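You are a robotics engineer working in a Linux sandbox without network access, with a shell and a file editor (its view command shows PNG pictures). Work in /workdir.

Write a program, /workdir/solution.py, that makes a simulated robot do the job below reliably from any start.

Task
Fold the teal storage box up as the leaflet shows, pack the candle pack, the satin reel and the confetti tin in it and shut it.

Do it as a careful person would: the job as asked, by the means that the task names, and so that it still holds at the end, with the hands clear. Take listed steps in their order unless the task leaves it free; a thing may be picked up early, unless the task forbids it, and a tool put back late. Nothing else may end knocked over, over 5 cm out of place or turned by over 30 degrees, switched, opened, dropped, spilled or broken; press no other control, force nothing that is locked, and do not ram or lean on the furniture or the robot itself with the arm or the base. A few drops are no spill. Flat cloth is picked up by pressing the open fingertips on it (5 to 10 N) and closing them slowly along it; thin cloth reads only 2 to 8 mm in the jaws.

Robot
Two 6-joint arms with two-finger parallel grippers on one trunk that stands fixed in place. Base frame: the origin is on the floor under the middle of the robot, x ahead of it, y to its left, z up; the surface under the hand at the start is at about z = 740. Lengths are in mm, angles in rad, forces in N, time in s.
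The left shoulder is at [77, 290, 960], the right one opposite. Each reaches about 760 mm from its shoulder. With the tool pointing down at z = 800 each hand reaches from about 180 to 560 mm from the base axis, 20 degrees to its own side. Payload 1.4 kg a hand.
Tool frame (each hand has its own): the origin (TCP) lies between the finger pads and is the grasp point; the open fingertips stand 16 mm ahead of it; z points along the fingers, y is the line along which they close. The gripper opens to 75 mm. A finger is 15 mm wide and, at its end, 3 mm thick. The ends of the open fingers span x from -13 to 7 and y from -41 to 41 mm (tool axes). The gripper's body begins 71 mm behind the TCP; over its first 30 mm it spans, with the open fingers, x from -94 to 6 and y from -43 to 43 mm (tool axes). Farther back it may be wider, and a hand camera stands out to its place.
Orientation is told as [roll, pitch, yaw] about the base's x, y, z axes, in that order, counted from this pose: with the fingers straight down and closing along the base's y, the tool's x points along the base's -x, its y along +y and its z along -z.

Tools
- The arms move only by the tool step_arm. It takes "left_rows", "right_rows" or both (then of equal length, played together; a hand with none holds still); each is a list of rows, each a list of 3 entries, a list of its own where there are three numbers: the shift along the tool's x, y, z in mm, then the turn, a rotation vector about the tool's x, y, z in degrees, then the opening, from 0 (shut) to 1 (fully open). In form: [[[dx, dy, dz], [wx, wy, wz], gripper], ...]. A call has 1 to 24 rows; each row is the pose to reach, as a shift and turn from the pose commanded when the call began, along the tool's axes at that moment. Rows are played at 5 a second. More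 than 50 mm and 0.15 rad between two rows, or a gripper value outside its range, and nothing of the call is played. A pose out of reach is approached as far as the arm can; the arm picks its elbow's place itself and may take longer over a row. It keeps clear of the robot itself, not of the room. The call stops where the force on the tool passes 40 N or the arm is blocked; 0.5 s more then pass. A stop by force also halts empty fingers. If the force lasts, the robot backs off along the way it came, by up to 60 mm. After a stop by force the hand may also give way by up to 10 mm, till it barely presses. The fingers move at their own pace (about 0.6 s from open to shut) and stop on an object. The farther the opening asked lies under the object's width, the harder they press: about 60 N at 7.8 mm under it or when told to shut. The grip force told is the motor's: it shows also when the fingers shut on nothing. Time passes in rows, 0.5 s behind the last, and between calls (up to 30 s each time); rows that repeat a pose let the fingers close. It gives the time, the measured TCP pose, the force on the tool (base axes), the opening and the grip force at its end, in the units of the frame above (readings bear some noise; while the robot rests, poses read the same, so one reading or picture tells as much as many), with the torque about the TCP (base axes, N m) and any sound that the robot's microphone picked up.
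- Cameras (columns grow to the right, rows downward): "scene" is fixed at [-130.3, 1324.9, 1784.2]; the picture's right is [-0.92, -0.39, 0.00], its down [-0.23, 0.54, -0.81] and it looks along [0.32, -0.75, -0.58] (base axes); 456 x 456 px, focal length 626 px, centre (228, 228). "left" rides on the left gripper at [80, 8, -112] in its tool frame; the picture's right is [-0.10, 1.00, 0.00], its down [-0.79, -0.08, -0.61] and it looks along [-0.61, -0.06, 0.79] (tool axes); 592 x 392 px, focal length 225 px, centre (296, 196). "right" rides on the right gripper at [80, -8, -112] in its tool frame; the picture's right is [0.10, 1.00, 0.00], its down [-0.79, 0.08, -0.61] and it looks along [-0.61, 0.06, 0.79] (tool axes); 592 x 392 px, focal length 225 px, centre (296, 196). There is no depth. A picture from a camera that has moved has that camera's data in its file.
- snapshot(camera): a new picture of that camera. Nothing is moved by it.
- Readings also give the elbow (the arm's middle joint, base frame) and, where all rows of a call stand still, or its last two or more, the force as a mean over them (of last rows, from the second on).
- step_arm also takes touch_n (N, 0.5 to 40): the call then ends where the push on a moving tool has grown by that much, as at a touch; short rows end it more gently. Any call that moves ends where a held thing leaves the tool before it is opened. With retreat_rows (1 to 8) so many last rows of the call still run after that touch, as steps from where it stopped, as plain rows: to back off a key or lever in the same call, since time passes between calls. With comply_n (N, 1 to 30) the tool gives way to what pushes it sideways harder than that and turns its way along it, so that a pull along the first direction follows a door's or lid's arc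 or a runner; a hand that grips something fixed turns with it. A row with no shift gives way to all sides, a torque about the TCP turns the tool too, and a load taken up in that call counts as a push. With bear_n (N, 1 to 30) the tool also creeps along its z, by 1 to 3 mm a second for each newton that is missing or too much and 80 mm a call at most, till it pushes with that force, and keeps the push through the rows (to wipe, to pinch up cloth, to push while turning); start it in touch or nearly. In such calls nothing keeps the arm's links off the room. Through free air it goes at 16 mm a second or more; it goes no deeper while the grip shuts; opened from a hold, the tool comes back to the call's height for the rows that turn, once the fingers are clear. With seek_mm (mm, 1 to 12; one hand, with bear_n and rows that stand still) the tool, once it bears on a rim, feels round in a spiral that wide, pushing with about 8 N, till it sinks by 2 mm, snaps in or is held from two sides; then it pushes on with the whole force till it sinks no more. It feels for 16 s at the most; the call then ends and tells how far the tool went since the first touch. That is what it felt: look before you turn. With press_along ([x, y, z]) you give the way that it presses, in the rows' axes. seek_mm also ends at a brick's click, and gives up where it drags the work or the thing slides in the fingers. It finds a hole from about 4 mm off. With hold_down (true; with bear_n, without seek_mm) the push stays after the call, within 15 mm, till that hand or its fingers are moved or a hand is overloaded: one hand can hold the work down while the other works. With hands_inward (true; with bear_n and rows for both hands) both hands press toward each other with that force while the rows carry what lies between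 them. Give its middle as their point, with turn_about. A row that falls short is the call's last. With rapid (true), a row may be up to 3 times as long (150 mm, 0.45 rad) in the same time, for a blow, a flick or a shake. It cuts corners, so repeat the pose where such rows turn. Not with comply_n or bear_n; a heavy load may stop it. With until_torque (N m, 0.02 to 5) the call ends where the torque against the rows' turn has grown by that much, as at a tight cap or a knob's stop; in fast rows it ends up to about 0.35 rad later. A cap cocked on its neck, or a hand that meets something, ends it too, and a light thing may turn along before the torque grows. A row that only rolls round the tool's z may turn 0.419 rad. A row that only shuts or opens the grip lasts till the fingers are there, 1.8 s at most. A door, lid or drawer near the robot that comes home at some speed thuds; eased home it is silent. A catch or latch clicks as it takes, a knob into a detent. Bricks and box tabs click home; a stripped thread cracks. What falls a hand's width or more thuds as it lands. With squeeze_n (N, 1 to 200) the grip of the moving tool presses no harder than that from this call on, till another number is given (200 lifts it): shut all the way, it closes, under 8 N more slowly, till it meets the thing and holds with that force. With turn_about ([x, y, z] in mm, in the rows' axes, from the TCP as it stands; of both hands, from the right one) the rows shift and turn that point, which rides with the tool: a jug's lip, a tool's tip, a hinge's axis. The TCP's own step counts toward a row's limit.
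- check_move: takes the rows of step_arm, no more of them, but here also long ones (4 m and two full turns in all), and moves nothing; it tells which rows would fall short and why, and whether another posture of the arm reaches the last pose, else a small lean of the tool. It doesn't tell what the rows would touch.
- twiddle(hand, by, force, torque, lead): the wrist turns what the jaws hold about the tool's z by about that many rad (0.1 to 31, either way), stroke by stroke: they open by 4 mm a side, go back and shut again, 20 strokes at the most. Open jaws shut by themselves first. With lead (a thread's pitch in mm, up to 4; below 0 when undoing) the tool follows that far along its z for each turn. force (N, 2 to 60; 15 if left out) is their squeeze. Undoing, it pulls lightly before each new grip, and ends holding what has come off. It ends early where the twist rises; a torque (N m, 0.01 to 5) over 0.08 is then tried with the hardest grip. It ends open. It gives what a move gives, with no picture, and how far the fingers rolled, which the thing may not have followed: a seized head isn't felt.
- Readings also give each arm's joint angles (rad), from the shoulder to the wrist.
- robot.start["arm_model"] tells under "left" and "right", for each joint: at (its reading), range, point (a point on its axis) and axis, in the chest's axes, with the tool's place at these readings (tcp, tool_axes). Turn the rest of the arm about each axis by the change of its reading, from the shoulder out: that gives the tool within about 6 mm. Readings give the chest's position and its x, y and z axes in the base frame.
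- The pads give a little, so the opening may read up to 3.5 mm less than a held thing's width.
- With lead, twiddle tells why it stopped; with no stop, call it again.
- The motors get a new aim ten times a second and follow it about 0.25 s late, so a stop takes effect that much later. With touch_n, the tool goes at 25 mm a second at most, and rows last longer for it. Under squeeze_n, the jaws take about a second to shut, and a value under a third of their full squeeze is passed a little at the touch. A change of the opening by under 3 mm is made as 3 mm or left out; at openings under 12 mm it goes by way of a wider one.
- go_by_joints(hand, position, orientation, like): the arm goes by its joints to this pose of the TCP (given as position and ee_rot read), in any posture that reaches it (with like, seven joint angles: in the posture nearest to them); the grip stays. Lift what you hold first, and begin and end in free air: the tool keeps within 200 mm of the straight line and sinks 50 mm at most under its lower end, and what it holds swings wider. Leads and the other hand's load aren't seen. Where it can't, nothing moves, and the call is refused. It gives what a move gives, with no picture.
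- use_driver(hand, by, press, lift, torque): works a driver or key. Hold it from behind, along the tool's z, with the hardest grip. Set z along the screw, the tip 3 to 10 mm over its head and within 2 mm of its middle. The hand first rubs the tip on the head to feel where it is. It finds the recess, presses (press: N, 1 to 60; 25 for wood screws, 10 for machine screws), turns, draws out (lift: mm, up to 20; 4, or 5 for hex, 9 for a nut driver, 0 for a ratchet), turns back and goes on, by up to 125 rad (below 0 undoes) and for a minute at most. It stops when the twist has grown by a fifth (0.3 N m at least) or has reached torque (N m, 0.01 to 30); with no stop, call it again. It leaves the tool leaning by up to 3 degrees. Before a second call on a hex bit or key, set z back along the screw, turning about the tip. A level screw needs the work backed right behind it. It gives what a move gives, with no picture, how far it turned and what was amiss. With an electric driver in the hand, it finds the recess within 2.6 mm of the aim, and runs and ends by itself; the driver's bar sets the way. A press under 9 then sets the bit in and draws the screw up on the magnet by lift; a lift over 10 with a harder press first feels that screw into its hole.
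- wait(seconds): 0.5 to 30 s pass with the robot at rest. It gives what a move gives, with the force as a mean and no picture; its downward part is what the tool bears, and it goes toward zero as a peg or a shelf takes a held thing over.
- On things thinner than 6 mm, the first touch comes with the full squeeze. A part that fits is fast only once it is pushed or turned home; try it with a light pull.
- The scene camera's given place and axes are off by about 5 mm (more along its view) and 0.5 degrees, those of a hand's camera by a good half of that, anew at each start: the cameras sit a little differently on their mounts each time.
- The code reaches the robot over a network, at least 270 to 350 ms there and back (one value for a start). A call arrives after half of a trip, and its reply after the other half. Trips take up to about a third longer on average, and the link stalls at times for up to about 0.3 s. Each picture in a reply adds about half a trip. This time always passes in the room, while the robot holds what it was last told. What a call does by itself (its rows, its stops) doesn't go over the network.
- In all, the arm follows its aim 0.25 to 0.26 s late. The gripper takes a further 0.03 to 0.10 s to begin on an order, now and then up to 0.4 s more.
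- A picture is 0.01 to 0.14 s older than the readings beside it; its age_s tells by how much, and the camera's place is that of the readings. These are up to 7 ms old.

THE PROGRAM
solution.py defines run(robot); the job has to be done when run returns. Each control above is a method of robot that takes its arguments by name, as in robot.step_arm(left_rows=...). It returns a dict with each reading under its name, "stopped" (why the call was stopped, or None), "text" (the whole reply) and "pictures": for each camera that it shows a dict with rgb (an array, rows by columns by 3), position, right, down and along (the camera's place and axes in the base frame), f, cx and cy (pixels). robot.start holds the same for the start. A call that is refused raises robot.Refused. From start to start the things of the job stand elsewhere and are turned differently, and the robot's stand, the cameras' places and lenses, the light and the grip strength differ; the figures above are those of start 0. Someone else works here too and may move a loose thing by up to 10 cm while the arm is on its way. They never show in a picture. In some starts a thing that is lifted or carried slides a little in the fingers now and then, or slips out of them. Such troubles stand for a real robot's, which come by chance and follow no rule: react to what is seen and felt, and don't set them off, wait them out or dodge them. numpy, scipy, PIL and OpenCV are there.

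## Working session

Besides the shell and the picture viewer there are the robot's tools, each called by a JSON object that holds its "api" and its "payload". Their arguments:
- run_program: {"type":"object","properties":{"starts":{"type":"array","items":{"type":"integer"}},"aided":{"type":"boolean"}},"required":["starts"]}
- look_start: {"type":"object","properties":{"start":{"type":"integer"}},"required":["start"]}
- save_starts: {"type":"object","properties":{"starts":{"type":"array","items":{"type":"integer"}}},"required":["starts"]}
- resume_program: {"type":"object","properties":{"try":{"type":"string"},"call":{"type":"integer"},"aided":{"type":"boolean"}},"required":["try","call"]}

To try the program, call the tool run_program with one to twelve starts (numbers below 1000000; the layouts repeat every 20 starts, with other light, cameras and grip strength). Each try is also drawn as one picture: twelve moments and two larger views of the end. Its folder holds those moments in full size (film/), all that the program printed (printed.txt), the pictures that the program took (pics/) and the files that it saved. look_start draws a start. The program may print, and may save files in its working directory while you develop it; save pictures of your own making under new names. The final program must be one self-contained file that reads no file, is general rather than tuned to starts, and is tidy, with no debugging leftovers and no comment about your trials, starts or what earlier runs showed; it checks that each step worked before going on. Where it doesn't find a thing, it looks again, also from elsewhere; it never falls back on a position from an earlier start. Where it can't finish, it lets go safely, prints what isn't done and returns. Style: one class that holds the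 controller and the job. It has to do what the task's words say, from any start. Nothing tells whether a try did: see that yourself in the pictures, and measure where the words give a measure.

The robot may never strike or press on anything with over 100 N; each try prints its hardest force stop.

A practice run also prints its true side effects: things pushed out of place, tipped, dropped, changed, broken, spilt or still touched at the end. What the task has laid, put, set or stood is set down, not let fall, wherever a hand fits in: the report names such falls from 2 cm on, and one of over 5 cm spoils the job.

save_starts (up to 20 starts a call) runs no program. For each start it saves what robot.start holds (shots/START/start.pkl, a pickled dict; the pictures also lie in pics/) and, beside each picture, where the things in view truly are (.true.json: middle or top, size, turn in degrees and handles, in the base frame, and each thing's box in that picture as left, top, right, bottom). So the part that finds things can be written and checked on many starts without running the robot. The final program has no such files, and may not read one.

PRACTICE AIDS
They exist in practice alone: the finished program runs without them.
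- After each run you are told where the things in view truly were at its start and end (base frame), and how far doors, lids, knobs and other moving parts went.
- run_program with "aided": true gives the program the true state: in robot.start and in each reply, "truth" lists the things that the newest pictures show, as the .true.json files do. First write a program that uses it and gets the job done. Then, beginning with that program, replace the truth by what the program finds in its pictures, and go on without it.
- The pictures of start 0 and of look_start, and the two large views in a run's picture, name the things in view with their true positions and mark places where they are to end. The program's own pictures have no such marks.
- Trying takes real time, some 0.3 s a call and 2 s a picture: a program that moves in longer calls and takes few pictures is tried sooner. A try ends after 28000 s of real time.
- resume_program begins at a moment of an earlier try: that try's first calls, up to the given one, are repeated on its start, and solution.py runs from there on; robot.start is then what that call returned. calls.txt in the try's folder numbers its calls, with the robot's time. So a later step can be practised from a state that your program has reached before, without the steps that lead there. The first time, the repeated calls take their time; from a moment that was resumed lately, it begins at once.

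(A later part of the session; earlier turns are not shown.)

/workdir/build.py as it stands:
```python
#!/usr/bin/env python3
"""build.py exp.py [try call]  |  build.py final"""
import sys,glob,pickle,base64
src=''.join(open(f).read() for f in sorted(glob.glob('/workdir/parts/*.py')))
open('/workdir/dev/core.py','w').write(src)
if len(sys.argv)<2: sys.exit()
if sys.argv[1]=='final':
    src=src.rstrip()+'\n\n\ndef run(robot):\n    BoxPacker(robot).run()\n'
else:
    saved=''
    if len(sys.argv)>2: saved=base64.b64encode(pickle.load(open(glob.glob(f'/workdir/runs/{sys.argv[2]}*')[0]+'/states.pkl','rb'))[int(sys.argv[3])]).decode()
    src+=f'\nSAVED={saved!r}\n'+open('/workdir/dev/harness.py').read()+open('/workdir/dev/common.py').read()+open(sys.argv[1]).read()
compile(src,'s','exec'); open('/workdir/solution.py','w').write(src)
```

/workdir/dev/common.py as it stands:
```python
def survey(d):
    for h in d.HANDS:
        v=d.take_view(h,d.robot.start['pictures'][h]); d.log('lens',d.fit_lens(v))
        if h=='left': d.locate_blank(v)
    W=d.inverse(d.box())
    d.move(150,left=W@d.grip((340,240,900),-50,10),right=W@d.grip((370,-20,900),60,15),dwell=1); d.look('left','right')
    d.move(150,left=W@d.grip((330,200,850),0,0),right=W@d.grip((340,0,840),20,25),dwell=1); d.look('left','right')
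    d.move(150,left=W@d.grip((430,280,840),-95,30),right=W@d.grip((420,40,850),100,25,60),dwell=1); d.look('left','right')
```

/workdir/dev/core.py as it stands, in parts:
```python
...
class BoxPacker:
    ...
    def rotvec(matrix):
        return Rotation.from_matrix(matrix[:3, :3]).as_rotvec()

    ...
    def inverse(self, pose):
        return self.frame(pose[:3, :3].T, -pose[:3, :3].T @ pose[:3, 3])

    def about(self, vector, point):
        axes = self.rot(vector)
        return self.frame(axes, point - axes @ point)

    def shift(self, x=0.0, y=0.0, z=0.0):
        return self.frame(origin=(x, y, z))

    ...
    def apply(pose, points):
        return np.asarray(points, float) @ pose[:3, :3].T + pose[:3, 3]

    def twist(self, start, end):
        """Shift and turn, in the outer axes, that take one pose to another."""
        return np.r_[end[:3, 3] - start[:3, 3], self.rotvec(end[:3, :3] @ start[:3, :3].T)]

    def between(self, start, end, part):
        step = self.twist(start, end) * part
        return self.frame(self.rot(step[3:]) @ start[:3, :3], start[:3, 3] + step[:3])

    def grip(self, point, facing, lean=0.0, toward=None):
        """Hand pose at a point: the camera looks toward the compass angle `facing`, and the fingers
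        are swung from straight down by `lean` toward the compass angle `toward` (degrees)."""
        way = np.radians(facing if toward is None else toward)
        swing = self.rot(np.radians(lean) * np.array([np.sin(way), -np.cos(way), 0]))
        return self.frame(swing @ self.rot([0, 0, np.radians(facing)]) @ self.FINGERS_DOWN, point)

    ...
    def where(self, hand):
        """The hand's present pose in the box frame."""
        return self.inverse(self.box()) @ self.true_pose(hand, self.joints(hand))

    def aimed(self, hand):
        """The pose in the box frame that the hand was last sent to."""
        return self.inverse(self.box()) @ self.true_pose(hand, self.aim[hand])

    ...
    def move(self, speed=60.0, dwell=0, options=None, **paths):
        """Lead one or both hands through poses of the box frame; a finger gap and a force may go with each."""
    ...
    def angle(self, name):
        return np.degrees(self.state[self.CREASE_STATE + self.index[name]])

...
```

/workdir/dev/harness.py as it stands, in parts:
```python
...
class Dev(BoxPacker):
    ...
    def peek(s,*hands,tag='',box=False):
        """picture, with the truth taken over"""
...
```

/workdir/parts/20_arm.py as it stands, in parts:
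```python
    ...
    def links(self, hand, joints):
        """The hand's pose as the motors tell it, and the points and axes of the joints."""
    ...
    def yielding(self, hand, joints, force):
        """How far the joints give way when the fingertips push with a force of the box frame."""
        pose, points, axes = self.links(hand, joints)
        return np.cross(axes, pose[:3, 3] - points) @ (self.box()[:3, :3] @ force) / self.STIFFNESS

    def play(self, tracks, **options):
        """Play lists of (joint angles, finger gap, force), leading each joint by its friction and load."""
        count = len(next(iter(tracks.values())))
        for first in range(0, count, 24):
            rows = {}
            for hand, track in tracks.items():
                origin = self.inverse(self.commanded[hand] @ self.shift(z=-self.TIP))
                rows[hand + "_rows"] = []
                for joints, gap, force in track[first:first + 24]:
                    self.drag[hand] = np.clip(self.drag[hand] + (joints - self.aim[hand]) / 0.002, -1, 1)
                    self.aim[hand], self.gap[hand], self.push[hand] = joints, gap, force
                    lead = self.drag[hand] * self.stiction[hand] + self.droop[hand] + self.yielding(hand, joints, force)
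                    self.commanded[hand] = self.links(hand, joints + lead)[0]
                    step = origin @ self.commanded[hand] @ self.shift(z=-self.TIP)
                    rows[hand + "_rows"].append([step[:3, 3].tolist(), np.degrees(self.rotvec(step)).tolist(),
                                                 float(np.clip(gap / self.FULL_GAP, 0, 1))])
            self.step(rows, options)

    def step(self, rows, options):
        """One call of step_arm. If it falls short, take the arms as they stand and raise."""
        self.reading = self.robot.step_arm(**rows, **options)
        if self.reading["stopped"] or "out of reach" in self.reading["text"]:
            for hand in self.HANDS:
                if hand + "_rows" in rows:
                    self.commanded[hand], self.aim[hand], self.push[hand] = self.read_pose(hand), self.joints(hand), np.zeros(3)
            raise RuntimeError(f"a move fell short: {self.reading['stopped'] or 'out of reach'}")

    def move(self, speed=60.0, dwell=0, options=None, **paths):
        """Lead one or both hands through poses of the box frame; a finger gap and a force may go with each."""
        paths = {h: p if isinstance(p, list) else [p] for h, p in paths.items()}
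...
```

{"api": "resume_program", "payload": {"try": "013_start2", "call": 12, "aided": true}}

```text
start 2: the program ran to its end; ended at 42 s after 12 calls; force stops 0; side effects: box front is still touched; picture: runs/022_start2/film.png
truly, at the start (base frame, mm): teal storage box middle [401.0, 171.0, 741.0], turned -90.0 degrees; candle pack middle [532.0, -176.0, 753.0], turned -81.0 degrees; teal storage box inside top [405.0, 171.0, 743.0], turned -90.0 degrees; satin reel middle [438.0, -186.0, 754.0], turned -94.0 degrees; confetti tin middle [358.0, -194.0, 754.0], turned -74.0 degrees; teal storage box front wall middle [314.0, 170.0, 741.0], turned to 0.0 degrees (shut 90.0, open 0.0); teal storage box right front ear middle [316.0, 55.0, 741.0], turned to -0.0 degrees (shut 90.0, open 0.0); teal storage box right outer wall middle [402.0, 47.0, 741.0], turned to -0.0 degrees (shut 90.0, open 0.0); teal storage box right wall top middle [402.0, 13.0, 741.0], turned to 0.0 degrees (shut 90.0, open 0.0); teal storage box left front ear middle [315.0, 285.0, 741.0], turned to -0.0 degrees (shut 90.0, open 0.0); teal storage box right inner wall middle [402.0, -21.0, 741.0], turned to 0.0 degrees (shut 90.0, open 0.0); teal storage box back wall middle [488.0, 171.0, 741.0], turned to -0.0 degrees (shut 90.0, open 0.0); teal storage box right back ear middle [487.0, 56.0, 741.0], turned to 0.0 degrees (shut 90.0, open 0.0); teal storage box left outer wall middle [400.0, 295.0, 741.0], turned to -0.0 degrees (shut 90.0, open 0.0); parts tray middle [453.0, -184.0, 745.0], turned -84.0 degrees; teal storage box left wall top middle [400.0, 328.0, 741.0], turned to 0.0 degrees (shut 90.0, open 0.0)
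truly, at the end (base frame, mm): teal storage box middle [400.0, 170.0, 742.0], turned -90.0 degrees; candle pack middle [532.0, -176.0, 753.0], turned -81.0 degrees; teal storage box inside top [404.0, 170.0, 743.0], turned -90.0 degrees; satin reel middle [438.0, -186.0, 754.0], turned -94.0 degrees; confetti tin middle [358.0, -194.0, 754.0], turned -74.0 degrees; teal storage box front wall middle [314.0, 170.0, 742.0], turned to 0.0 degrees (shut 90.0, open 0.0); teal storage box right front ear middle [315.0, 55.0, 742.0], turned to 0.0 degrees (shut 90.0, open 0.0); teal storage box right outer wall middle [401.0, 46.0, 742.0], turned to 0.1 degrees (shut 90.0, open 0.0); teal storage box right inner wall middle [401.0, -21.0, 742.0], turned to -0.0 degrees (shut 90.0, open 0.0); teal storage box right wall top middle [401.0, 12.0, 742.0], turned to -0.0 degrees (shut 90.0, open 0.0); parts tray middle [453.0, -184.0, 745.0], turned -84.0 degrees; teal storage box left front ear middle [314.0, 285.0, 742.0], turned to 0.0 degrees (shut 90.0, open 0.0); teal storage box back wall middle [487.0, 170.0, 742.0], turned to -0.0 degrees (shut 90.0, open 0.0); teal storage box left outer wall middle [400.0, 294.0, 742.0], turned to 0.1 degrees (shut 90.0, open 0.0); teal storage box right back ear middle [486.0, 55.0, 742.0], turned to 0.0 degrees (shut 90.0, open 0.0); teal storage box left wall top middle [400.0, 328.0, 742.0], turned to 0.0 degrees (shut 90.0, open 0.0)
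truly, parts that move: teal storage box front wall turns from 90 (shut) to 0 (open) degrees: 0 at the start, 0 to 1.3 on the way, 0 at the end; teal storage box right front ear turns from 90 (shut) to 0 (open) degrees: -0 at the start, -0 to -0 on the way, 0 at the end; teal storage box right outer wall turns from 90 (shut) to 0 (open) degrees: -0 at the start, -0 to 0.1 on the way, 0.1 at the end; teal storage box right wall top turns from 90 (shut) to 0 (open) degrees: 0 at the start, 0 to 0 on the way, -0 at the end; teal storage box left front ear turns from 90 (shut) to 0 (open) degrees: -0 at the start, -0 to -0 on the way, 0 at the end; teal storage box right inner wall turns from 90 (shut) to 0 (open) degrees: 0 at the start, 0 to 0 on the way, -0 at the end; teal storage box back wall turns from 90 (shut) to 0 (open) degrees: -0 at the start, -0 to -0 on the way, -0 at the end; teal storage box right back ear turns from 90 (shut) to 0 (open) degrees: 0 at the start, 0 to 0 on the way, 0 at the end
```

```bash
cd /workdir && ./L 0
```

```text
/workdir/runs/022_start2
[14] l [ 45.1 -83.3   4.6] off[ 0.1 -0.8  2.6] F[-1 -2  6] g74.9
[16]  box 401,170,741 y-90 t0 | l [ 44.9 -84.2   4.6] off[-0.1 -1.6  1.6] F[2 0 5] g74.9
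[17] 9 l [ 44.5 -88.8   4.9] off[-0.5 -6.3  1.9] F[ 1 -1  8] g54.3
[19]  box 400,170,742 y-90 t0 | l [ 43.5 -81.7  16.2] off[-1.5  1.6 -3.7] F[ 1 -4  6] g39.8
[21]  box 400,170,742 y-90 t0 | l [ 43.4 -75.9  23.3] off[-1.6 -0.6 -4.6] F[-1 -6  4] g40.0
[24] open box 400,170,742 y-90 t0 | l [ 44.1 -83.   37. ] off[ -0.7 -10.5   7. ] F[ 1 -1  2] g72.0 | r [261.3 -21.4  88.8] off[ 1.7 -2.8 -1.2] F[-2  2  0] g59.3
[24] a0=d.angle('front'); assert a0>14 / AssertionError
[24] end 40.9 cpu 1
```

```bash
cd /workdir && cat > dev/e1.py <<'E'
def experiment(d):
    A=np.array
    roll=lambda a,y=-56.5:d.about([-np.radians(a),0,0],A([0,y,1.4]))
    def B(a,G,gap,dz=0,fz=-10,y=-48):
        return (d.grip((-55,y,1.5+dz),0,-a,90)@d.shift(y=-G/2),gap,A([0,0,fz]))
    d.move(30,left=B(30,75,75,10,0))
    for k in range(4):
        d.peek('left',box=True); a0=d.angle('front')
        if a0>40: break
        y=-56.5-61*np.cos(np.radians(a0))+68
        d.move(30,left=[B(2,75,75,10,0,y),B(2,75,75,-2,0,y),B(2,75,75,-1,-10,y)])
        d.move(60,left=B(2,68,0,-1,-10,y),dwell=5,options=dict(squeeze_n=8)); d.peek('left',tag='shut')
        G=d.reading['left_finger_gap'];Y=d.where('left')[1,3]+G/2
        d.move(30,left=[B(a,G,0,0,-10,Y) for a in (12,24,34)]); d.peek('left',tag='rolled')
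        d.move(30,left=[B(34,G+10,G+10,8,0,Y),B(25,75,75,12,0,Y+8)])
    def G(a,r,gap,turn=None,F=0):
        p=d.apply(roll(a),(-40,-56.5-r,1.4)); g=roll((a if turn is None else turn)-90)@d.grip((0,0,0),0,20,0); g[:3,3]=p
        return (g,gap,A([0,0,-F]))
    d.peek('left',box=True); a0=d.angle('front'); assert a0>25
    d.move(40,left=[G(a0+15,35,70,70),G(a0+5,38,50,65)]); d.peek('left')
    d.move(30,left=[G(65,35,0)],dwell=5,options=dict(squeeze_n=30)); d.peek('left',box=True)
    prev=65
    for top in(90,110,128):
        d.move(40,left=[G(a,35,0,F=1) for a in np.arange(top,prev,-10)[::-1]]); d.peek('left','right',tag=top)
        prev=top-25
        d.move(40,left=[G(prev,42,70)]); d.peek('left',tag='back',box=True)
        if top<125: d.move(40,left=[G(prev,35,0)],dwell=5)
    d.reading=d.robot.wait(seconds=20); d.peek('left',tag='wait')
E
./build.py dev/e1.py 016 29
```

```text
(no output)
```

{"api": "resume_program", "payload": {"try": "016_start2", "call": 29, "aided": true}}

```text
start 2: the program ran to its end; ended at 158 s after 46 calls; force stops 0; side effects: box front is still touched; picture: runs/023_start2/film.png
truly, at the start (base frame, mm): teal storage box middle [401.0, 171.0, 741.0], turned -90.0 degrees; candle pack middle [532.0, -176.0, 753.0], turned -81.0 degrees; teal storage box inside top [405.0, 171.0, 743.0], turned -90.0 degrees; satin reel middle [438.0, -186.0, 754.0], turned -94.0 degrees; confetti tin middle [358.0, -194.0, 754.0], turned -74.0 degrees; teal storage box front wall middle [314.0, 170.0, 741.0], turned to 0.0 degrees (shut 90.0, open 0.0); teal storage box right front ear middle [316.0, 55.0, 741.0], turned to -0.0 degrees (shut 90.0, open 0.0); teal storage box right outer wall middle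 [402.0, 47.0, 741.0], turned to -0.0 degrees (shut 90.0, open 0.0); teal storage box right wall top middle [402.0, 13.0, 741.0], turned to 0.0 degrees (shut 90.0, open 0.0); teal storage box left front ear middle [315.0, 285.0, 741.0], turned to -0.0 degrees (shut 90.0, open 0.0); teal storage box right inner wall middle [402.0, -21.0, 741.0], turned to 0.0 degrees (shut 90.0, open 0.0); teal storage box back wall middle [488.0, 171.0, 741.0], turned to -0.0 degrees (shut 90.0, open 0.0); teal storage box right back ear middle [487.0, 56.0, 741.0], turned to 0.0 degrees (shut 90.0, open 0.0); teal storage box left outer wall middle [400.0, 295.0, 741.0], turned to -0.0 degrees (shut 90.0, open 0.0); parts tray middle [453.0, -184.0, 745.0], turned -84.0 degrees; teal storage box left wall top middle [400.0, 328.0, 741.0], turned to 0.0 degrees (shut 90.0, open 0.0)
truly, at the end (base frame, mm): teal storage box middle [471.0, 162.0, 742.0], turned -92.0 degrees; candle pack middle [532.0, -176.0, 753.0], turned -81.0 degrees; teal storage box inside top [475.0, 162.0, 743.0], turned -92.0 degrees; satin reel middle [438.0, -186.0, 754.0], turned -94.0 degrees; confetti tin middle [358.0, -194.0, 754.0], turned -74.0 degrees; teal storage box front wall middle [411.0, 164.0, 772.0], turned to 84.7 degrees (shut 90.0, open 0.0); teal storage box left front ear middle [416.0, 279.0, 771.0], turned to 0.0 degrees (shut 90.0, open 0.0); teal storage box right front ear middle [407.0, 50.0, 771.0], turned to -0.0 degrees (shut 90.0, open 0.0); teal storage box right inner wall middle [463.0, -29.0, 742.0], turned to -0.0 degrees (shut 90.0, open 0.0); teal storage box left outer wall middle [475.0, 286.0, 742.0], turned to 0.1 degrees (shut 90.0, open 0.0); teal storage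 box right wall top middle [465.0, 4.0, 742.0], turned to -0.0 degrees (shut 90.0, open 0.0); teal storage box right outer wall middle [466.0, 38.0, 742.0], turned to 0.1 degrees (shut 90.0, open 0.0); teal storage box left wall top middle [477.0, 320.0, 742.0], turned to -0.0 degrees (shut 90.0, open 0.0); teal storage box back wall middle [558.0, 159.0, 741.0], turned to 0.1 degrees (shut 90.0, open 0.0); teal storage box left inner wall middle [478.0, 353.0, 742.0], turned to -0.0 degrees (shut 90.0, open 0.0); teal storage box left back ear middle [561.0, 274.0, 742.0], turned to 0.2 degrees (shut 90.0, open 0.0)
truly, parts that move: teal storage box front wall turns from 90 (shut) to 0 (open) degrees: 0 at the start, 0 to 107.6 on the way, 84.7 at the end; teal storage box right front ear turns from 90 (shut) to 0 (open) degrees: -0 at the start, -0 to -0 on the way, -0 at the end; teal storage box right outer wall turns from 90 (shut) to 0 (open) degrees: -0 at the start, -0 to 0.2 on the way, 0.1 at the end; teal storage box right wall top turns from 90 (shut) to 0 (open) degrees: 0 at the start, -0.1 to 0 on the way, -0 at the end; teal storage box left front ear turns from 90 (shut) to 0 (open) degrees: -0 at the start, -0 to -0 on the way, 0 at the end; teal storage box right inner wall turns from 90 (shut) to 0 (open) degrees: 0 at the start, 0 to 0 on the way, -0 at the end; teal storage box back wall turns from 90 (shut) to 0 (open) degrees: -0 at the start, -0.1 to 0.4 on the way, 0.1 at the end; teal storage box right back ear turns from 90 (shut) to 0 (open) degrees: 0 at the start, 0 to 0.2 on the way, 0.2 at the end
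```

```bash
cd /workdir && ./L 0
```

```text
/workdir/runs/023_start2
[31]  box 403,170,742 y-90 t0 F=12 | l [-55.8 -88.   30.2] off[-0.6 -4.7 -0. ] F[ 1  3 -2] g74.9
[34] shut box 403,170,741 y-90 t0 F=12 | l [-54.3 -84.1   1.8] off[ 0.7 -2.   0.1] F[-1 -4 13] g67.1
[36] rolled box 406,168,742 y-90 t0 F=11 | l [-52.6 -76.9  14.5] off[ 2.4  1.4 -5.8] F[ 0 -5 10] g38.7
[38]  box 406,169,742 y-90 t0 F=11 | l [-57.4 -80.7  28. ] off[-1.4 -1.2 -1.4] F[ 1  6 -3] g74.9
[41] shut box 408,168,742 y-90 t0 F=13 | l [-54.8 -86.4   2.5] off[ 0.2 -4.1  0.8] F[ 0 -2 12] g58.2
[43] rolled box 408,168,741 y-90 t0 F=44 | l [-55.8 -81.3  19.3] off[-0.8  0.1  1.5] F[-1 -4 11] g54.6
[45]  box 408,168,742 y-90 t0 F=18 | l [-56.9 -87.4  27.8] off[-0.9 -2.1 -1.6] F[ 1  4 -2] g72.5
[48] shut box 409,168,741 y-90 t0 F=19 | l [-54.8 -83.6   2. ] off[ 0.2 -3.3  0.3] F[ 0 -4 13] g63.2
[50] rolled box 412,167,741 y-90 t0 F=49 | l [-55.1 -79.1  19. ] off[-0.1 -0.9 -0.1] F[-2 -5 11] g54.6
[52]  box 412,167,742 y-90 t0 F=23 | l [-56.7 -83.1  27.8] off[-0.7 -1.2 -1.6] F[ 2  6 -3] g73.1
[55] shut box 412,167,741 y-90 t0 F=23 | l [-54.6 -81.    1.9] off[ 0.4 -2.4  0.2] F[ 0 -3 13] g68.1
[57] rolled box 417,166,741 y-90 t0 F=54 | l [-53.9 -77.2  18.3] off[ 1.1 -2.  -2.3] F[-2 -6 10] g54.3
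[59]  box 417,166,742 y-90 t0 F=26 | l [-56.5 -79.6  28.3] off[-0.6 -1.6 -1.1] F[ 1  2 -1] g74.6
[61]  box 417,166,742 y-90 t0 F=26 | l [-40.8 -89.4  21.3] off[-0.8 -0.5  0.1] F[1 1 0] g52.8
[63]  box 437,164,742 y-90 t0 F=60 | l [-39.6 -81.4  42.9] off[2.3 9.9 9.7] F[0 0 3] g2.3
[66] 90 box 457,160,741 y-90 t0 F=84 | l [-37.1 -42.1  49.2] off[ 2.9 14.4 12.8] F[ 0 -4  7] g2.6 | r [194.9 -57.3  61.9] off[ 1.1 -1.3  1.9] F[-1  0 -1] g59.3
[68] back box 462,163,742 y-91 t0 F=43 | l [ -39.  -100.3   39.9] off[ 0.1 -0.3  0.4] F[0 3 1] g70.5
[72] 110 box 469,162,741 y-91 t0 F=107 | l [-39.  -40.2  39.6] off[1.  4.3 5.3] F[ 0 -6  3] g2.9 | r [195.3 -78.8  62.1] off[ 1.  -1.1  2.1] F[-1  1 -1] g59.3
[74] back box 470,163,742 y-92 t0 F=56 | l [-38.9 -69.3  42.2] off[-0.3 -0.5 -1.1] F[ 0  5 -2] g69.4
[75] d.move(40,left=[G(a,35,0,F=1) for a in np.arange(top,prev,-10)[::-1]]); d.peek('left','right',tag=top) / raise RuntimeError(f"the {hand} hand cannot reach {pose[:3, 3].round()}") / RuntimeError: the left hand cannot reach [-40. -35.  29.]
[75] end 157.7 cpu 2
```

```bash
cd /workdir && cat > dev/e1.py <<'E'
def experiment(d):
    A=np.array
    roll=lambda a,y=-56.5:d.about([-np.radians(a),0,0],A([0,y,1.4]))
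    d.peek('left',box=True)
    d.move(40,left=(d.shift(y=-80,z=5)@d.aimed('left'),0)); d.peek('left',box=True)
    H=lambda z,f=0:(d.grip((70,30,z),180,50),30,A([0,0,-f]))
    d.move(80,right=[H(60),H(3),H(3,12)]); d.peek('left',box=True)
    x=d.where('left')[0,3]
    def T(a,r,gap=75,out=4):
        p=d.apply(roll(a),(x,-56.5-r,1.4-out)); return (d.grip(p,0,0)@d.shift(y=gap/2),gap)
    d.move(40,left=[T(88,45),T(100,50),T(110,50)]); d.peek('left',box=True)
    for a in (125,140,155,170):
        d.move(40,left=[T(a-7,48),T(a,48)]); d.peek('left',box=True,tag=a)
        if d.angle('front')<a-22: break
    top=d.angle('front')
    back=lambda:d.move(40,left=[T(b,50 if b>90 else 66) for b in np.arange(top,55,-10)])
    back(); d.peek('left',box=True,tag='free')
    d.reading=d.robot.wait(seconds=25); d.peek('left',tag='wait')
    d.move(40,left=[T(45,66),T(60,50)]+[T(b,48) for b in np.arange(a,70,-10)[::-1]]); d.peek('left',box=True,tag='again')
    d.reading=d.robot.wait(seconds=25); d.peek('left',tag='wait')
    back(); d.peek('left',box=True,tag='free')
E
./build.py dev/e1.py 023 75
```

```text
(no output)
```

{"api": "resume_program", "payload": {"try": "023_start2", "call": 75, "aided": true}}

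```text
start 2: the program ran to its end; ended at 162 s after 4 calls; force stops 0; side effects: box front is still touched; picture: runs/024_start2/film.png
truly, at the start (base frame, mm): teal storage box middle [401.0, 171.0, 741.0], turned -90.0 degrees; candle pack middle [532.0, -176.0, 753.0], turned -81.0 degrees; teal storage box inside top [405.0, 171.0, 743.0], turned -90.0 degrees; satin reel middle [438.0, -186.0, 754.0], turned -94.0 degrees; confetti tin middle [358.0, -194.0, 754.0], turned -74.0 degrees; teal storage box front wall middle [314.0, 170.0, 741.0], turned to 0.0 degrees (shut 90.0, open 0.0); teal storage box right front ear middle [316.0, 55.0, 741.0], turned to -0.0 degrees (shut 90.0, open 0.0); teal storage box right outer wall middle [402.0, 47.0, 741.0], turned to -0.0 degrees (shut 90.0, open 0.0); teal storage box right wall top middle [402.0, 13.0, 741.0], turned to 0.0 degrees (shut 90.0, open 0.0); teal storage box left front ear middle [315.0, 285.0, 741.0], turned to -0.0 degrees (shut 90.0, open 0.0); teal storage box right inner wall middle [402.0, -21.0, 741.0], turned to 0.0 degrees (shut 90.0, open 0.0); teal storage box back wall middle [488.0, 171.0, 741.0], turned to -0.0 degrees (shut 90.0, open 0.0); teal storage box right back ear middle [487.0, 56.0, 741.0], turned to 0.0 degrees (shut 90.0, open 0.0); teal storage box left outer wall middle [400.0, 295.0, 741.0], turned to -0.0 degrees (shut 90.0, open 0.0); parts tray middle [453.0, -184.0, 745.0], turned -84.0 degrees; teal storage box left wall top middle [400.0, 328.0, 741.0], turned to 0.0 degrees (shut 90.0, open 0.0)
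truly, at the end (base frame, mm): teal storage box middle [396.0, 167.0, 744.0], turned -92.0 degrees; candle pack middle [532.0, -176.0, 753.0], turned -81.0 degrees; teal storage box inside top [400.0, 167.0, 745.0], turned -92.0 degrees; satin reel middle [438.0, -186.0, 754.0], turned -94.0 degrees; teal storage box front wall middle [336.0, 169.0, 775.0], turned to 81.8 degrees (shut 90.0, open 0.0); teal storage box right inner wall middle [389.0, -24.0, 744.0], turned to -0.0 degrees (shut 90.0, open 0.0); teal storage box left front ear middle [340.0, 284.0, 774.0], turned to 0.0 degrees (shut 90.0, open 0.0); teal storage box right wall top middle [390.0, 9.0, 744.0], turned to -0.0 degrees (shut 90.0, open 0.0); teal storage box right outer wall middle [391.0, 43.0, 744.0], turned to 0.1 degrees (shut 90.0, open 0.0); teal storage box right front ear middle [332.0, 54.0, 774.0], turned to -0.0 degrees (shut 90.0, open 0.0); teal storage box left outer wall middle [400.0, 291.0, 744.0], turned to 0.2 degrees (shut 90.0, open 0.0); teal storage box left wall top middle [401.0, 325.0, 744.0], turned to -0.0 degrees (shut 90.0, open 0.0); teal storage box right back ear middle [477.0, 49.0, 742.0], turned to 0.2 degrees (shut 90.0, open 0.0); teal storage box back wall middle [483.0, 164.0, 742.0], turned to 1.4 degrees (shut 90.0, open 0.0); teal storage box left inner wall middle [402.0, 358.0, 744.0], turned to -0.0 degrees (shut 90.0, open 0.0); teal storage box left back ear middle [485.0, 279.0, 742.0], turned to 0.2 degrees (shut 90.0, open 0.0)
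truly, parts that move: teal storage box front wall turns from 90 (shut) to 0 (open) degrees: 0 at the start, 0 to 107.6 on the way, 81.8 at the end; teal storage box right front ear turns from 90 (shut) to 0 (open) degrees: -0 at the start, -0 to -0 on the way, -0 at the end; teal storage box right outer wall turns from 90 (shut) to 0 (open) degrees: -0 at the start, -0 to 0.2 on the way, 0.1 at the end; teal storage box right wall top turns from 90 (shut) to 0 (open) degrees: 0 at the start, -0.1 to 0 on the way, -0 at the end; teal storage box left front ear turns from 90 (shut) to 0 (open) degrees: -0 at the start, -0 to -0 on the way, 0 at the end; teal storage box right inner wall turns from 90 (shut) to 0 (open) degrees: 0 at the start, 0 to 0 on the way, -0 at the end; teal storage box back wall turns from 90 (shut) to 0 (open) degrees: -0 at the start, -0.1 to 1.4 on the way, 1.4 at the end; teal storage box right back ear turns from 90 (shut) to 0 (open) degrees: 0 at the start, 0 to 0.2 on the way, 0.2 at the end
```

```bash
cd /workdir && ./L 0
```

```text
/workdir/runs/024_start2
[76]  box 471,162,742 y-92 t0 F=84 | l [-40.  -60.   38.7] off[1.  0.6 2.5] F[-1 -3  1] g2.9
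[78]  box 396,167,744 y-92 t2 B=1 F=81 | l [-37.8 -61.3  41.5] off[1.3 4.1 0.2] F[ 0  5 -2] g2.6
[78] d.move(80,right=[H(60),H(3),H(3,12)]); d.peek('left',box=True) / self.play({h: t + t[-1:] * dwell for h, t in tracks.items()}, **(options or {})) / s.keep(); return super().play(*a,**k) / self.step(rows, options) / r=super().step(*a,**k); s.keep(); return r / self.reading = self.robot.step_arm(**rows, **options) / r=getattr(s._r,name)(**k); d.calls+=1 / return self._answer() / raise Refused(got["refused"]) / Refused: row 14 steps farther than a row can; nothing moved
[78] end 161.3 cpu 1
```

```bash
cd /workdir && python3 - <<'E'
p='parts/20_arm.py'; s=open(p).read()
a=s.index('    def play(self'); b=s.index('    def step(self')
s=s[:a]+'''    def play(self, tracks, **options):
        """Play lists of (joint angles, finger gap, force), leading each joint by its friction and load."""
        orders = []
        for row in zip(*tracks.values()):
            last = orders[-1] if orders else {h: (self.commanded[h], self.gap[h]) for h in tracks}
            order = {}
            for hand, (joints, gap, force) in zip(tracks, row):
                self.drag[hand] = np.clip(self.drag[hand] + (joints - self.aim[hand]) / 0.002, -1, 1)
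                self.aim[hand], self.gap[hand], self.push[hand] = joints, gap, force
                lead = self.drag[hand] * self.stiction[hand] + self.droop[hand] + self.yielding(hand, joints, force)
                order[hand] = (self.links(hand, joints + lead)[0], gap)
            steps = [np.linalg.norm(self.twist(last[h][0], order[h][0]).reshape(2, 3), axis=1) for h in tracks]
            count = int(np.max(np.divide(steps, (46, 0.145)))) + 1
            orders += [{h: (self.between(last[h][0], pose, part), gap) for h, (pose, gap) in order.items()}
                       for part in np.arange(1, count + 1) / count]
        to_tcp = self.shift(z=-self.TIP)
        for first in range(0, len(orders), 24):
            rows = {}
            for hand in tracks:
                origin = self.inverse(self.commanded[hand] @ to_tcp)
                rows[hand + "_rows"] = []
                for order in orders[first:first + 24]:
                    self.commanded[hand], gap = order[hand]
                    step = origin @ self.commanded[hand] @ to_tcp
                    rows[hand + "_rows"].append([step[:3, 3].tolist(), np.degrees(self.rotvec(step)).tolist(),
                                                 float(np.clip(gap / self.FULL_GAP, 0, 1))])
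            self.step(rows, options)

'''+s[b:]
open(p,'w').write(s)
E
./build.py dev/e1.py 023 75
```

```text
(no output)
```

{"api": "resume_program", "payload": {"try": "023_start2", "call": 75, "aided": true}}

```text
start 2: the program ran to its end; ended at 237 s after 19 calls; force stops 0; side effects: box is still touched; picture: runs/025_start2/film.png
truly, at the start (base frame, mm): teal storage box middle [401.0, 171.0, 741.0], turned -90.0 degrees; candle pack middle [532.0, -176.0, 753.0], turned -81.0 degrees; teal storage box inside top [405.0, 171.0, 743.0], turned -90.0 degrees; satin reel middle [438.0, -186.0, 754.0], turned -94.0 degrees; confetti tin middle [358.0, -194.0, 754.0], turned -74.0 degrees; teal storage box front wall middle [314.0, 170.0, 741.0], turned to 0.0 degrees (shut 90.0, open 0.0); teal storage box right front ear middle [316.0, 55.0, 741.0], turned to -0.0 degrees (shut 90.0, open 0.0); teal storage box right outer wall middle [402.0, 47.0, 741.0], turned to -0.0 degrees (shut 90.0, open 0.0); teal storage box right wall top middle [402.0, 13.0, 741.0], turned to 0.0 degrees (shut 90.0, open 0.0); teal storage box left front ear middle [315.0, 285.0, 741.0], turned to -0.0 degrees (shut 90.0, open 0.0); teal storage box right inner wall middle [402.0, -21.0, 741.0], turned to 0.0 degrees (shut 90.0, open 0.0); teal storage box back wall middle [488.0, 171.0, 741.0], turned to -0.0 degrees (shut 90.0, open 0.0); teal storage box right back ear middle [487.0, 56.0, 741.0], turned to 0.0 degrees (shut 90.0, open 0.0); teal storage box left outer wall middle [400.0, 295.0, 741.0], turned to -0.0 degrees (shut 90.0, open 0.0); parts tray middle [453.0, -184.0, 745.0], turned -84.0 degrees; teal storage box left wall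 top middle [400.0, 328.0, 741.0], turned to 0.0 degrees (shut 90.0, open 0.0)
truly, at the end (base frame, mm): teal storage box middle [398.0, 168.0, 741.0], turned -93.0 degrees; candle pack middle [532.0, -176.0, 753.0], turned -81.0 degrees; teal storage box inside top [402.0, 168.0, 743.0], turned -93.0 degrees; teal storage box right outer wall middle [392.0, 44.0, 742.0], turned to 0.3 degrees (shut 90.0, open 0.0); teal storage box front wall middle [324.0, 171.0, 767.0], turned to 55.9 degrees (shut 90.0, open 0.0); teal storage box right back ear middle [478.0, 49.0, 742.0], turned to 0.3 degrees (shut 90.0, open 0.0); teal storage box right wall top middle [390.0, 10.0, 742.0], turned to -0.0 degrees (shut 90.0, open 0.0); teal storage box left front ear middle [330.0, 286.0, 766.0], turned to 0.0 degrees (shut 90.0, open 0.0); teal storage box back wall middle [485.0, 164.0, 741.0], turned to 0.0 degrees (shut 90.0, open 0.0); teal storage box right front ear middle [319.0, 57.0, 766.0], turned to -0.0 degrees (shut 90.0, open 0.0); teal storage box right inner wall middle [388.0, -23.0, 742.0], turned to -0.0 degrees (shut 90.0, open 0.0); teal storage box left outer wall middle [404.0, 292.0, 742.0], turned to 0.1 degrees (shut 90.0, open 0.0); teal storage box right lid wing middle [565.0, 55.0, 742.0], turned to 0.1 degrees (shut 90.0, open 0.0); teal storage box left wall top middle [405.0, 326.0, 742.0], turned to -0.1 degrees (shut 90.0, open 0.0); teal storage box lid middle [570.0, 160.0, 742.0], turned to -0.0 degrees (shut 90.0, open 0.0); teal storage box left back ear middle [489.0, 279.0, 742.0], turned to 0.2 degrees (shut 90.0, open 0.0)
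truly, parts that move: teal storage box front wall turns from 90 (shut) to 0 (open) degrees: 0 at the start, 0 to 97.5 on the way, 55.9 at the end; teal storage box right front ear turns from 90 (shut) to 0 (open) degrees: -0 at the start, -0 to -0 on the way, -0 at the end; teal storage box right outer wall turns from 90 (shut) to 0 (open) degrees: -0 at the start, -0 to 0.4 on the way, 0.3 at the end; teal storage box right wall top turns from 90 (shut) to 0 (open) degrees: 0 at the start, 0 to 0 on the way, -0 at the end; teal storage box left front ear turns from 90 (shut) to 0 (open) degrees: -0 at the start, -0 to -0 on the way, 0 at the end; teal storage box right inner wall turns from 90 (shut) to 0 (open) degrees: 0 at the start, 0 to 0 on the way, -0 at the end; teal storage box back wall turns from 90 (shut) to 0 (open) degrees: -0 at the start, -0 to 1.7 on the way, 0 at the end; teal storage box right back ear turns from 90 (shut) to 0 (open) degrees: 0 at the start, 0 to 0.3 on the way, 0.3 at the end
```

```bash
cd /workdir && ./L 0
```

```text
/workdir/runs/025_start2
[76]  box 471,162,742 y-92 t0 F=84 | l [-40.  -60.   38.7] off[1.  0.6 2.5] F[-1 -3  1] g2.9
[78]  box 396,167,743 y-92 t2 B=1 F=81 | l [-37.8 -61.4  41.5] off[1.3 4.  0.2] F[ 1  3 -1] g2.6
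[80]  box 396,167,743 y-92 t2 B=1 F=81 | l [-37.9 -61.5  41.3] off[1.2 3.9 0. ] F[ 0  2 -3] g2.6
[82]  box 396,167,741 y-92 t0 F=89 | l [-43.5 -21.8  48.5] off[ -5.5 -16.1  -1.2] F[-2 -5  2] g74.9
[84] 125 box 396,167,741 y-92 t0 F=97 | l [-43.1 -13.9  43.9] off[ -5.2 -19.1   0.9] F[ 0 -5  3] g74.9
[86] free box 397,168,741 y-92 t0 F=55 | l [-37.4 -59.4  54.4] off[-0.5 -0.6 -0.5] F[ 1  4 -1] g74.9
[88] wait box 397,168,741 y-92 t0 F=55 | l [-37.1 -59.9  54.6] off[-0.2 -1.1 -0.3] F[0 3 0] g74.9
[90] again box 397,168,741 y-92 t0 F=95 | l [-42.6 -15.4  44.6] off[ -4.7 -20.7   1.7] F[-1 -5  2] g74.9
[92] wait box 397,168,741 y-93 t0 F=96 | l [-43.1 -14.2  44.6] off[ -5.1 -19.5   1.6] F[-1 -5  2] g74.9
[94] free box 398,168,741 y-93 t0 F=55 | l [-37.3 -59.9  53.9] off[-0.5 -0.4 -1. ] F[ 2  5 -2] g74.9
[94] end 236.4 cpu 1
```

```bash
cd /workdir && cat > dev/e1.py <<'E'
def experiment(d):
    A=np.array
    roll=lambda a,y=-56.5:d.about([-np.radians(a),0,0],A([0,y,1.4]))
    x=-45
    def T(a,r,gap=75,out=2):
        p=d.apply(roll(a),(x,-56.5-r,1.4-out)); f=4.1*max(0,min(.4*a+8,a-rest))/r
        return (d.grip(p,0,0)@d.shift(y=gap/2),gap,roll(a)[:3,2]*f)
    for a in (120,135,150,165):
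        rest=d.angle('front')
        d.move(50,left=[T(b,48) for b in np.arange(a,rest+15,-10)[::-1]],dwell=2); d.peek('left',box=True,tag=a)
        top=d.angle('front'); rest=.6*top-8
        d.move(50,left=[T(b,50 if b>90 else 60) for b in np.arange(top,rest-15,-10)]); d.peek('left',box=True,tag='free')
        if top<a-20: break
E
./build.py dev/e1.py 025 94
```

```text
(no output)
```

{"api": "resume_program", "payload": {"try": "025_start2", "call": 94, "aided": true}}

```text
start 2: the program ran to its end; ended at 245 s after 4 calls; force stops 0; side effects: box is still touched; box front is still touched; picture: runs/026_start2/film.png
truly, at the start (base frame, mm): teal storage box middle [401.0, 171.0, 741.0], turned -90.0 degrees; candle pack middle [532.0, -176.0, 753.0], turned -81.0 degrees; teal storage box inside top [405.0, 171.0, 743.0], turned -90.0 degrees; satin reel middle [438.0, -186.0, 754.0], turned -94.0 degrees; confetti tin middle [358.0, -194.0, 754.0], turned -74.0 degrees; teal storage box front wall middle [314.0, 170.0, 741.0], turned to 0.0 degrees (shut 90.0, open 0.0); teal storage box right front ear middle [316.0, 55.0, 741.0], turned to -0.0 degrees (shut 90.0, open 0.0); teal storage box right outer wall middle [402.0, 47.0, 741.0], turned to -0.0 degrees (shut 90.0, open 0.0); teal storage box right wall top middle [402.0, 13.0, 741.0], turned to 0.0 degrees (shut 90.0, open 0.0); teal storage box left front ear middle [315.0, 285.0, 741.0], turned to -0.0 degrees (shut 90.0, open 0.0); teal storage box right inner wall middle [402.0, -21.0, 741.0], turned to 0.0 degrees (shut 90.0, open 0.0); teal storage box back wall middle [488.0, 171.0, 741.0], turned to -0.0 degrees (shut 90.0, open 0.0); teal storage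 box right back ear middle [487.0, 56.0, 741.0], turned to 0.0 degrees (shut 90.0, open 0.0); teal storage box left outer wall middle [400.0, 295.0, 741.0], turned to -0.0 degrees (shut 90.0, open 0.0); parts tray middle [453.0, -184.0, 745.0], turned -84.0 degrees; teal storage box left wall top middle [400.0, 328.0, 741.0], turned to 0.0 degrees (shut 90.0, open 0.0)
truly, at the end (base frame, mm): teal storage box middle [398.0, 168.0, 741.0], turned -93.0 degrees; candle pack middle [532.0, -176.0, 753.0], turned -81.0 degrees; teal storage box inside top [402.0, 168.0, 743.0], turned -93.0 degrees; teal storage box front wall middle [312.0, 172.0, 750.0], turned to 15.9 degrees (shut 90.0, open 0.0); teal storage box right outer wall middle [392.0, 44.0, 742.0], turned to 0.3 degrees (shut 90.0, open 0.0); teal storage box right back ear middle [478.0, 49.0, 742.0], turned to 0.3 degrees (shut 90.0, open 0.0); teal storage box left front ear middle [319.0, 287.0, 749.0], turned to 0.0 degrees (shut 90.0, open 0.0); teal storage box right wall top middle [390.0, 10.0, 742.0], turned to -0.0 degrees (shut 90.0, open 0.0); teal storage box back wall middle [485.0, 164.0, 741.0], turned to 0.0 degrees (shut 90.0, open 0.0); teal storage box left outer wall middle [404.0, 292.0, 742.0], turned to 0.1 degrees (shut 90.0, open 0.0); teal storage box right inner wall middle [388.0, -23.0, 742.0], turned to -0.0 degrees (shut 90.0, open 0.0); teal storage box right front ear middle [308.0, 57.0, 749.0], turned to -0.0 degrees (shut 90.0, open 0.0); teal storage box left wall top middle [405.0, 326.0, 742.0], turned to -0.1 degrees (shut 90.0, open 0.0); teal storage box right lid wing middle [565.0, 55.0, 742.0], turned to 0.1 degrees (shut 90.0, open 0.0); teal storage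 box lid middle [570.0, 160.0, 742.0], turned to -0.0 degrees (shut 90.0, open 0.0); teal storage box left inner wall middle [407.0, 359.0, 742.0], turned to -0.0 degrees (shut 90.0, open 0.0)
truly, parts that move: teal storage box front wall turns from 90 (shut) to 0 (open) degrees: 0 at the start, 0 to 97.5 on the way, 15.9 at the end; teal storage box right front ear turns from 90 (shut) to 0 (open) degrees: -0 at the start, -0 to -0 on the way, -0 at the end; teal storage box right outer wall turns from 90 (shut) to 0 (open) degrees: -0 at the start, -0 to 0.4 on the way, 0.3 at the end; teal storage box right wall top turns from 90 (shut) to 0 (open) degrees: 0 at the start, 0 to 0 on the way, -0 at the end; teal storage box left front ear turns from 90 (shut) to 0 (open) degrees: -0 at the start, -0 to -0 on the way, 0 at the end; teal storage box right inner wall turns from 90 (shut) to 0 (open) degrees: 0 at the start, 0 to 0 on the way, -0 at the end; teal storage box back wall turns from 90 (shut) to 0 (open) degrees: -0 at the start, -0 to 1.7 on the way, 0 at the end; teal storage box right back ear turns from 90 (shut) to 0 (open) degrees: 0 at the start, 0 to 0.3 on the way, 0.3 at the end
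```

```bash
cd /workdir && ./L 0
```

```text
/workdir/runs/026_start2
[96] 120 box 398,168,741 y-93 t0 F=55 | l [-41.6  27.3  46.4] off[ 3.4 24.1  2.4] F[ 0 -3  0] g74.9
[98] free box 398,168,741 y-93 t0 F=15 | l [-44.7 -70.8  18.1] off[0.3 6.4 2.2] F[1 1 4] g74.9
[98] end 244.7 cpu 1
```

```bash
cd /workdir && sed -i "s/rest=d.angle('front')$/rest=d.angle('front') if a>120 else 55/; s/np.arange(top,rest-15,-10)/np.arange(top,rest-12,-6)/; s/50 if b>90 else 60/48/" dev/e1.py && ./build.py dev/e1.py 025 84
```

```text
(no output)
```

{"api": "resume_program", "payload": {"try": "025_start2", "call": 84, "aided": true}}

```text
start 2: the program ran to its end; ended at 205 s after 16 calls; force stops 0; side effects: box is still touched; picture: runs/027_start2/film.png
truly, at the start (base frame, mm): teal storage box middle [401.0, 171.0, 741.0], turned -90.0 degrees; candle pack middle [532.0, -176.0, 753.0], turned -81.0 degrees; teal storage box inside top [405.0, 171.0, 743.0], turned -90.0 degrees; satin reel middle [438.0, -186.0, 754.0], turned -94.0 degrees; confetti tin middle [358.0, -194.0, 754.0], turned -74.0 degrees; teal storage box front wall middle [314.0, 170.0, 741.0], turned to 0.0 degrees (shut 90.0, open 0.0); teal storage box right front ear middle [316.0, 55.0, 741.0], turned to -0.0 degrees (shut 90.0, open 0.0); teal storage box right outer wall middle [402.0, 47.0, 741.0], turned to -0.0 degrees (shut 90.0, open 0.0); teal storage box right wall top middle [402.0, 13.0, 741.0], turned to 0.0 degrees (shut 90.0, open 0.0); teal storage box left front ear middle [315.0, 285.0, 741.0], turned to -0.0 degrees (shut 90.0, open 0.0); teal storage box right inner wall middle [402.0, -21.0, 741.0], turned to 0.0 degrees (shut 90.0, open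 0.0); teal storage box back wall middle [488.0, 171.0, 741.0], turned to -0.0 degrees (shut 90.0, open 0.0); teal storage box right back ear middle [487.0, 56.0, 741.0], turned to 0.0 degrees (shut 90.0, open 0.0); teal storage box left outer wall middle [400.0, 295.0, 741.0], turned to -0.0 degrees (shut 90.0, open 0.0); parts tray middle [453.0, -184.0, 745.0], turned -84.0 degrees; teal storage box left wall top middle [400.0, 328.0, 741.0], turned to 0.0 degrees (shut 90.0, open 0.0)
truly, at the end (base frame, mm): teal storage box middle [408.0, 172.0, 741.0], turned -99.0 degrees; candle pack middle [532.0, -176.0, 753.0], turned -81.0 degrees; teal storage box inside top [412.0, 171.0, 743.0], turned -99.0 degrees; teal storage box right outer wall middle [389.0, 49.0, 742.0], turned to 0.1 degrees (shut 90.0, open 0.0); teal storage box front wall middle [349.0, 181.0, 772.0], turned to 83.2 degrees (shut 90.0, open 0.0); teal storage box right back ear middle [475.0, 45.0, 742.0], turned to 0.3 degrees (shut 90.0, open 0.0); teal storage box left front ear middle [365.0, 295.0, 770.0], turned to -6.4 degrees (shut 90.0, open 0.0); teal storage box right wall top middle [383.0, 16.0, 742.0], turned to -0.0 degrees (shut 90.0, open 0.0); teal storage box back wall middle [494.0, 158.0, 741.0], turned to 0.0 degrees (shut 90.0, open 0.0); teal storage box right front ear middle [328.0, 68.0, 770.0], turned to -6.4 degrees (shut 90.0, open 0.0); teal storage box left outer wall middle [428.0, 294.0, 742.0], turned to 0.0 degrees (shut 90.0, open 0.0); teal storage box right inner wall middle [378.0, -17.0, 742.0], turned to -0.0 degrees (shut 90.0, open 0.0); teal storage box left wall top middle [433.0, 328.0, 742.0], turned to -0.0 degrees (shut 90.0, open 0.0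); teal storage box right lid wing middle [563.0, 41.0, 742.0], turned to 0.1 degrees (shut 90.0, open 0.0); teal storage box left back ear middle [511.0, 272.0, 742.0], turned to 0.2 degrees (shut 90.0, open 0.0); teal storage box left inner wall middle [439.0, 361.0, 742.0], turned to -0.0 degrees (shut 90.0, open 0.0)
truly, parts that move: teal storage box front wall turns from 90 (shut) to 0 (open) degrees: 0 at the start, 0 to 143.6 on the way, 83.2 at the end; teal storage box right front ear turns from 90 (shut) to 0 (open) degrees: -0 at the start, -19 to -0 on the way, -6.4 at the end; teal storage box right outer wall turns from 90 (shut) to 0 (open) degrees: -0 at the start, -0 to 0.4 on the way, 0.1 at the end; teal storage box right wall top turns from 90 (shut) to 0 (open) degrees: 0 at the start, 0 to 0 on the way, -0 at the end; teal storage box left front ear turns from 90 (shut) to 0 (open) degrees: -0 at the start, -19 to -0 on the way, -6.4 at the end; teal storage box right inner wall turns from 90 (shut) to 0 (open) degrees: 0 at the start, 0 to 0 on the way, -0 at the end; teal storage box back wall turns from 90 (shut) to 0 (open) degrees: -0 at the start, -0 to 1.7 on the way, 0 at the end; teal storage box right back ear turns from 90 (shut) to 0 (open) degrees: 0 at the start, 0 to 0.3 on the way, 0.3 at the end
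```

```bash
cd /workdir && ./L 0
```

```text
/workdir/runs/027_start2
[86] 120 box 402,170,741 y-96 t0 F=115 | l [-42.9   0.7  46.3] off[-1.4  6.2  2.4] F[ 0 -5  1] g74.9
[88] free box 404,171,741 y-97 t0 F=62 | l [-42.6 -54.1  37.3] off[0.3 0.5 0.9] F[1 2 0] g74.9
[90] 135 box 408,172,741 y-99 t0 F=134 | l [-43.7  13.4  36.9] off[0.1 5.3 0.1] F[-1 -5  4] g74.9
[92] free box 408,172,741 y-99 t0 F=73 | l [-46.4 -44.3  41.7] off[-1.3 -1.2 -1.3] F[0 2 0] g74.9
[94] 150 box 408,172,741 y-99 t0 F=138 Lfe=-8 Rfe=-8 | l [-45.8  16.6  31.6] off[-0.8 -5.   4.5] F[ 0 -6  9] g74.9
[96] free box 408,172,741 y-99 t0 F=78 Lfe=-1 Rfe=-1 | l [-46.3 -40.5  43.6] off[-1.3 -0.7 -1.1] F[ 0  3 -1] g74.9
[98] 165 box 408,172,741 y-99 t0 F=143 Lfe=-19 Rfe=-19 | l [-45.1  18.2  27.3] off[-0.1 -8.6 11.6] F[ 0 -5 14] g74.9
[100] free box 408,172,741 y-99 t0 F=83 Lfe=-6 Rfe=-6 | l [-46.8 -36.7  45.5] off[-1.8 -0.6 -0.9] F[ 1  5 -1] g74.9
[100] end 204.7 cpu 1
```

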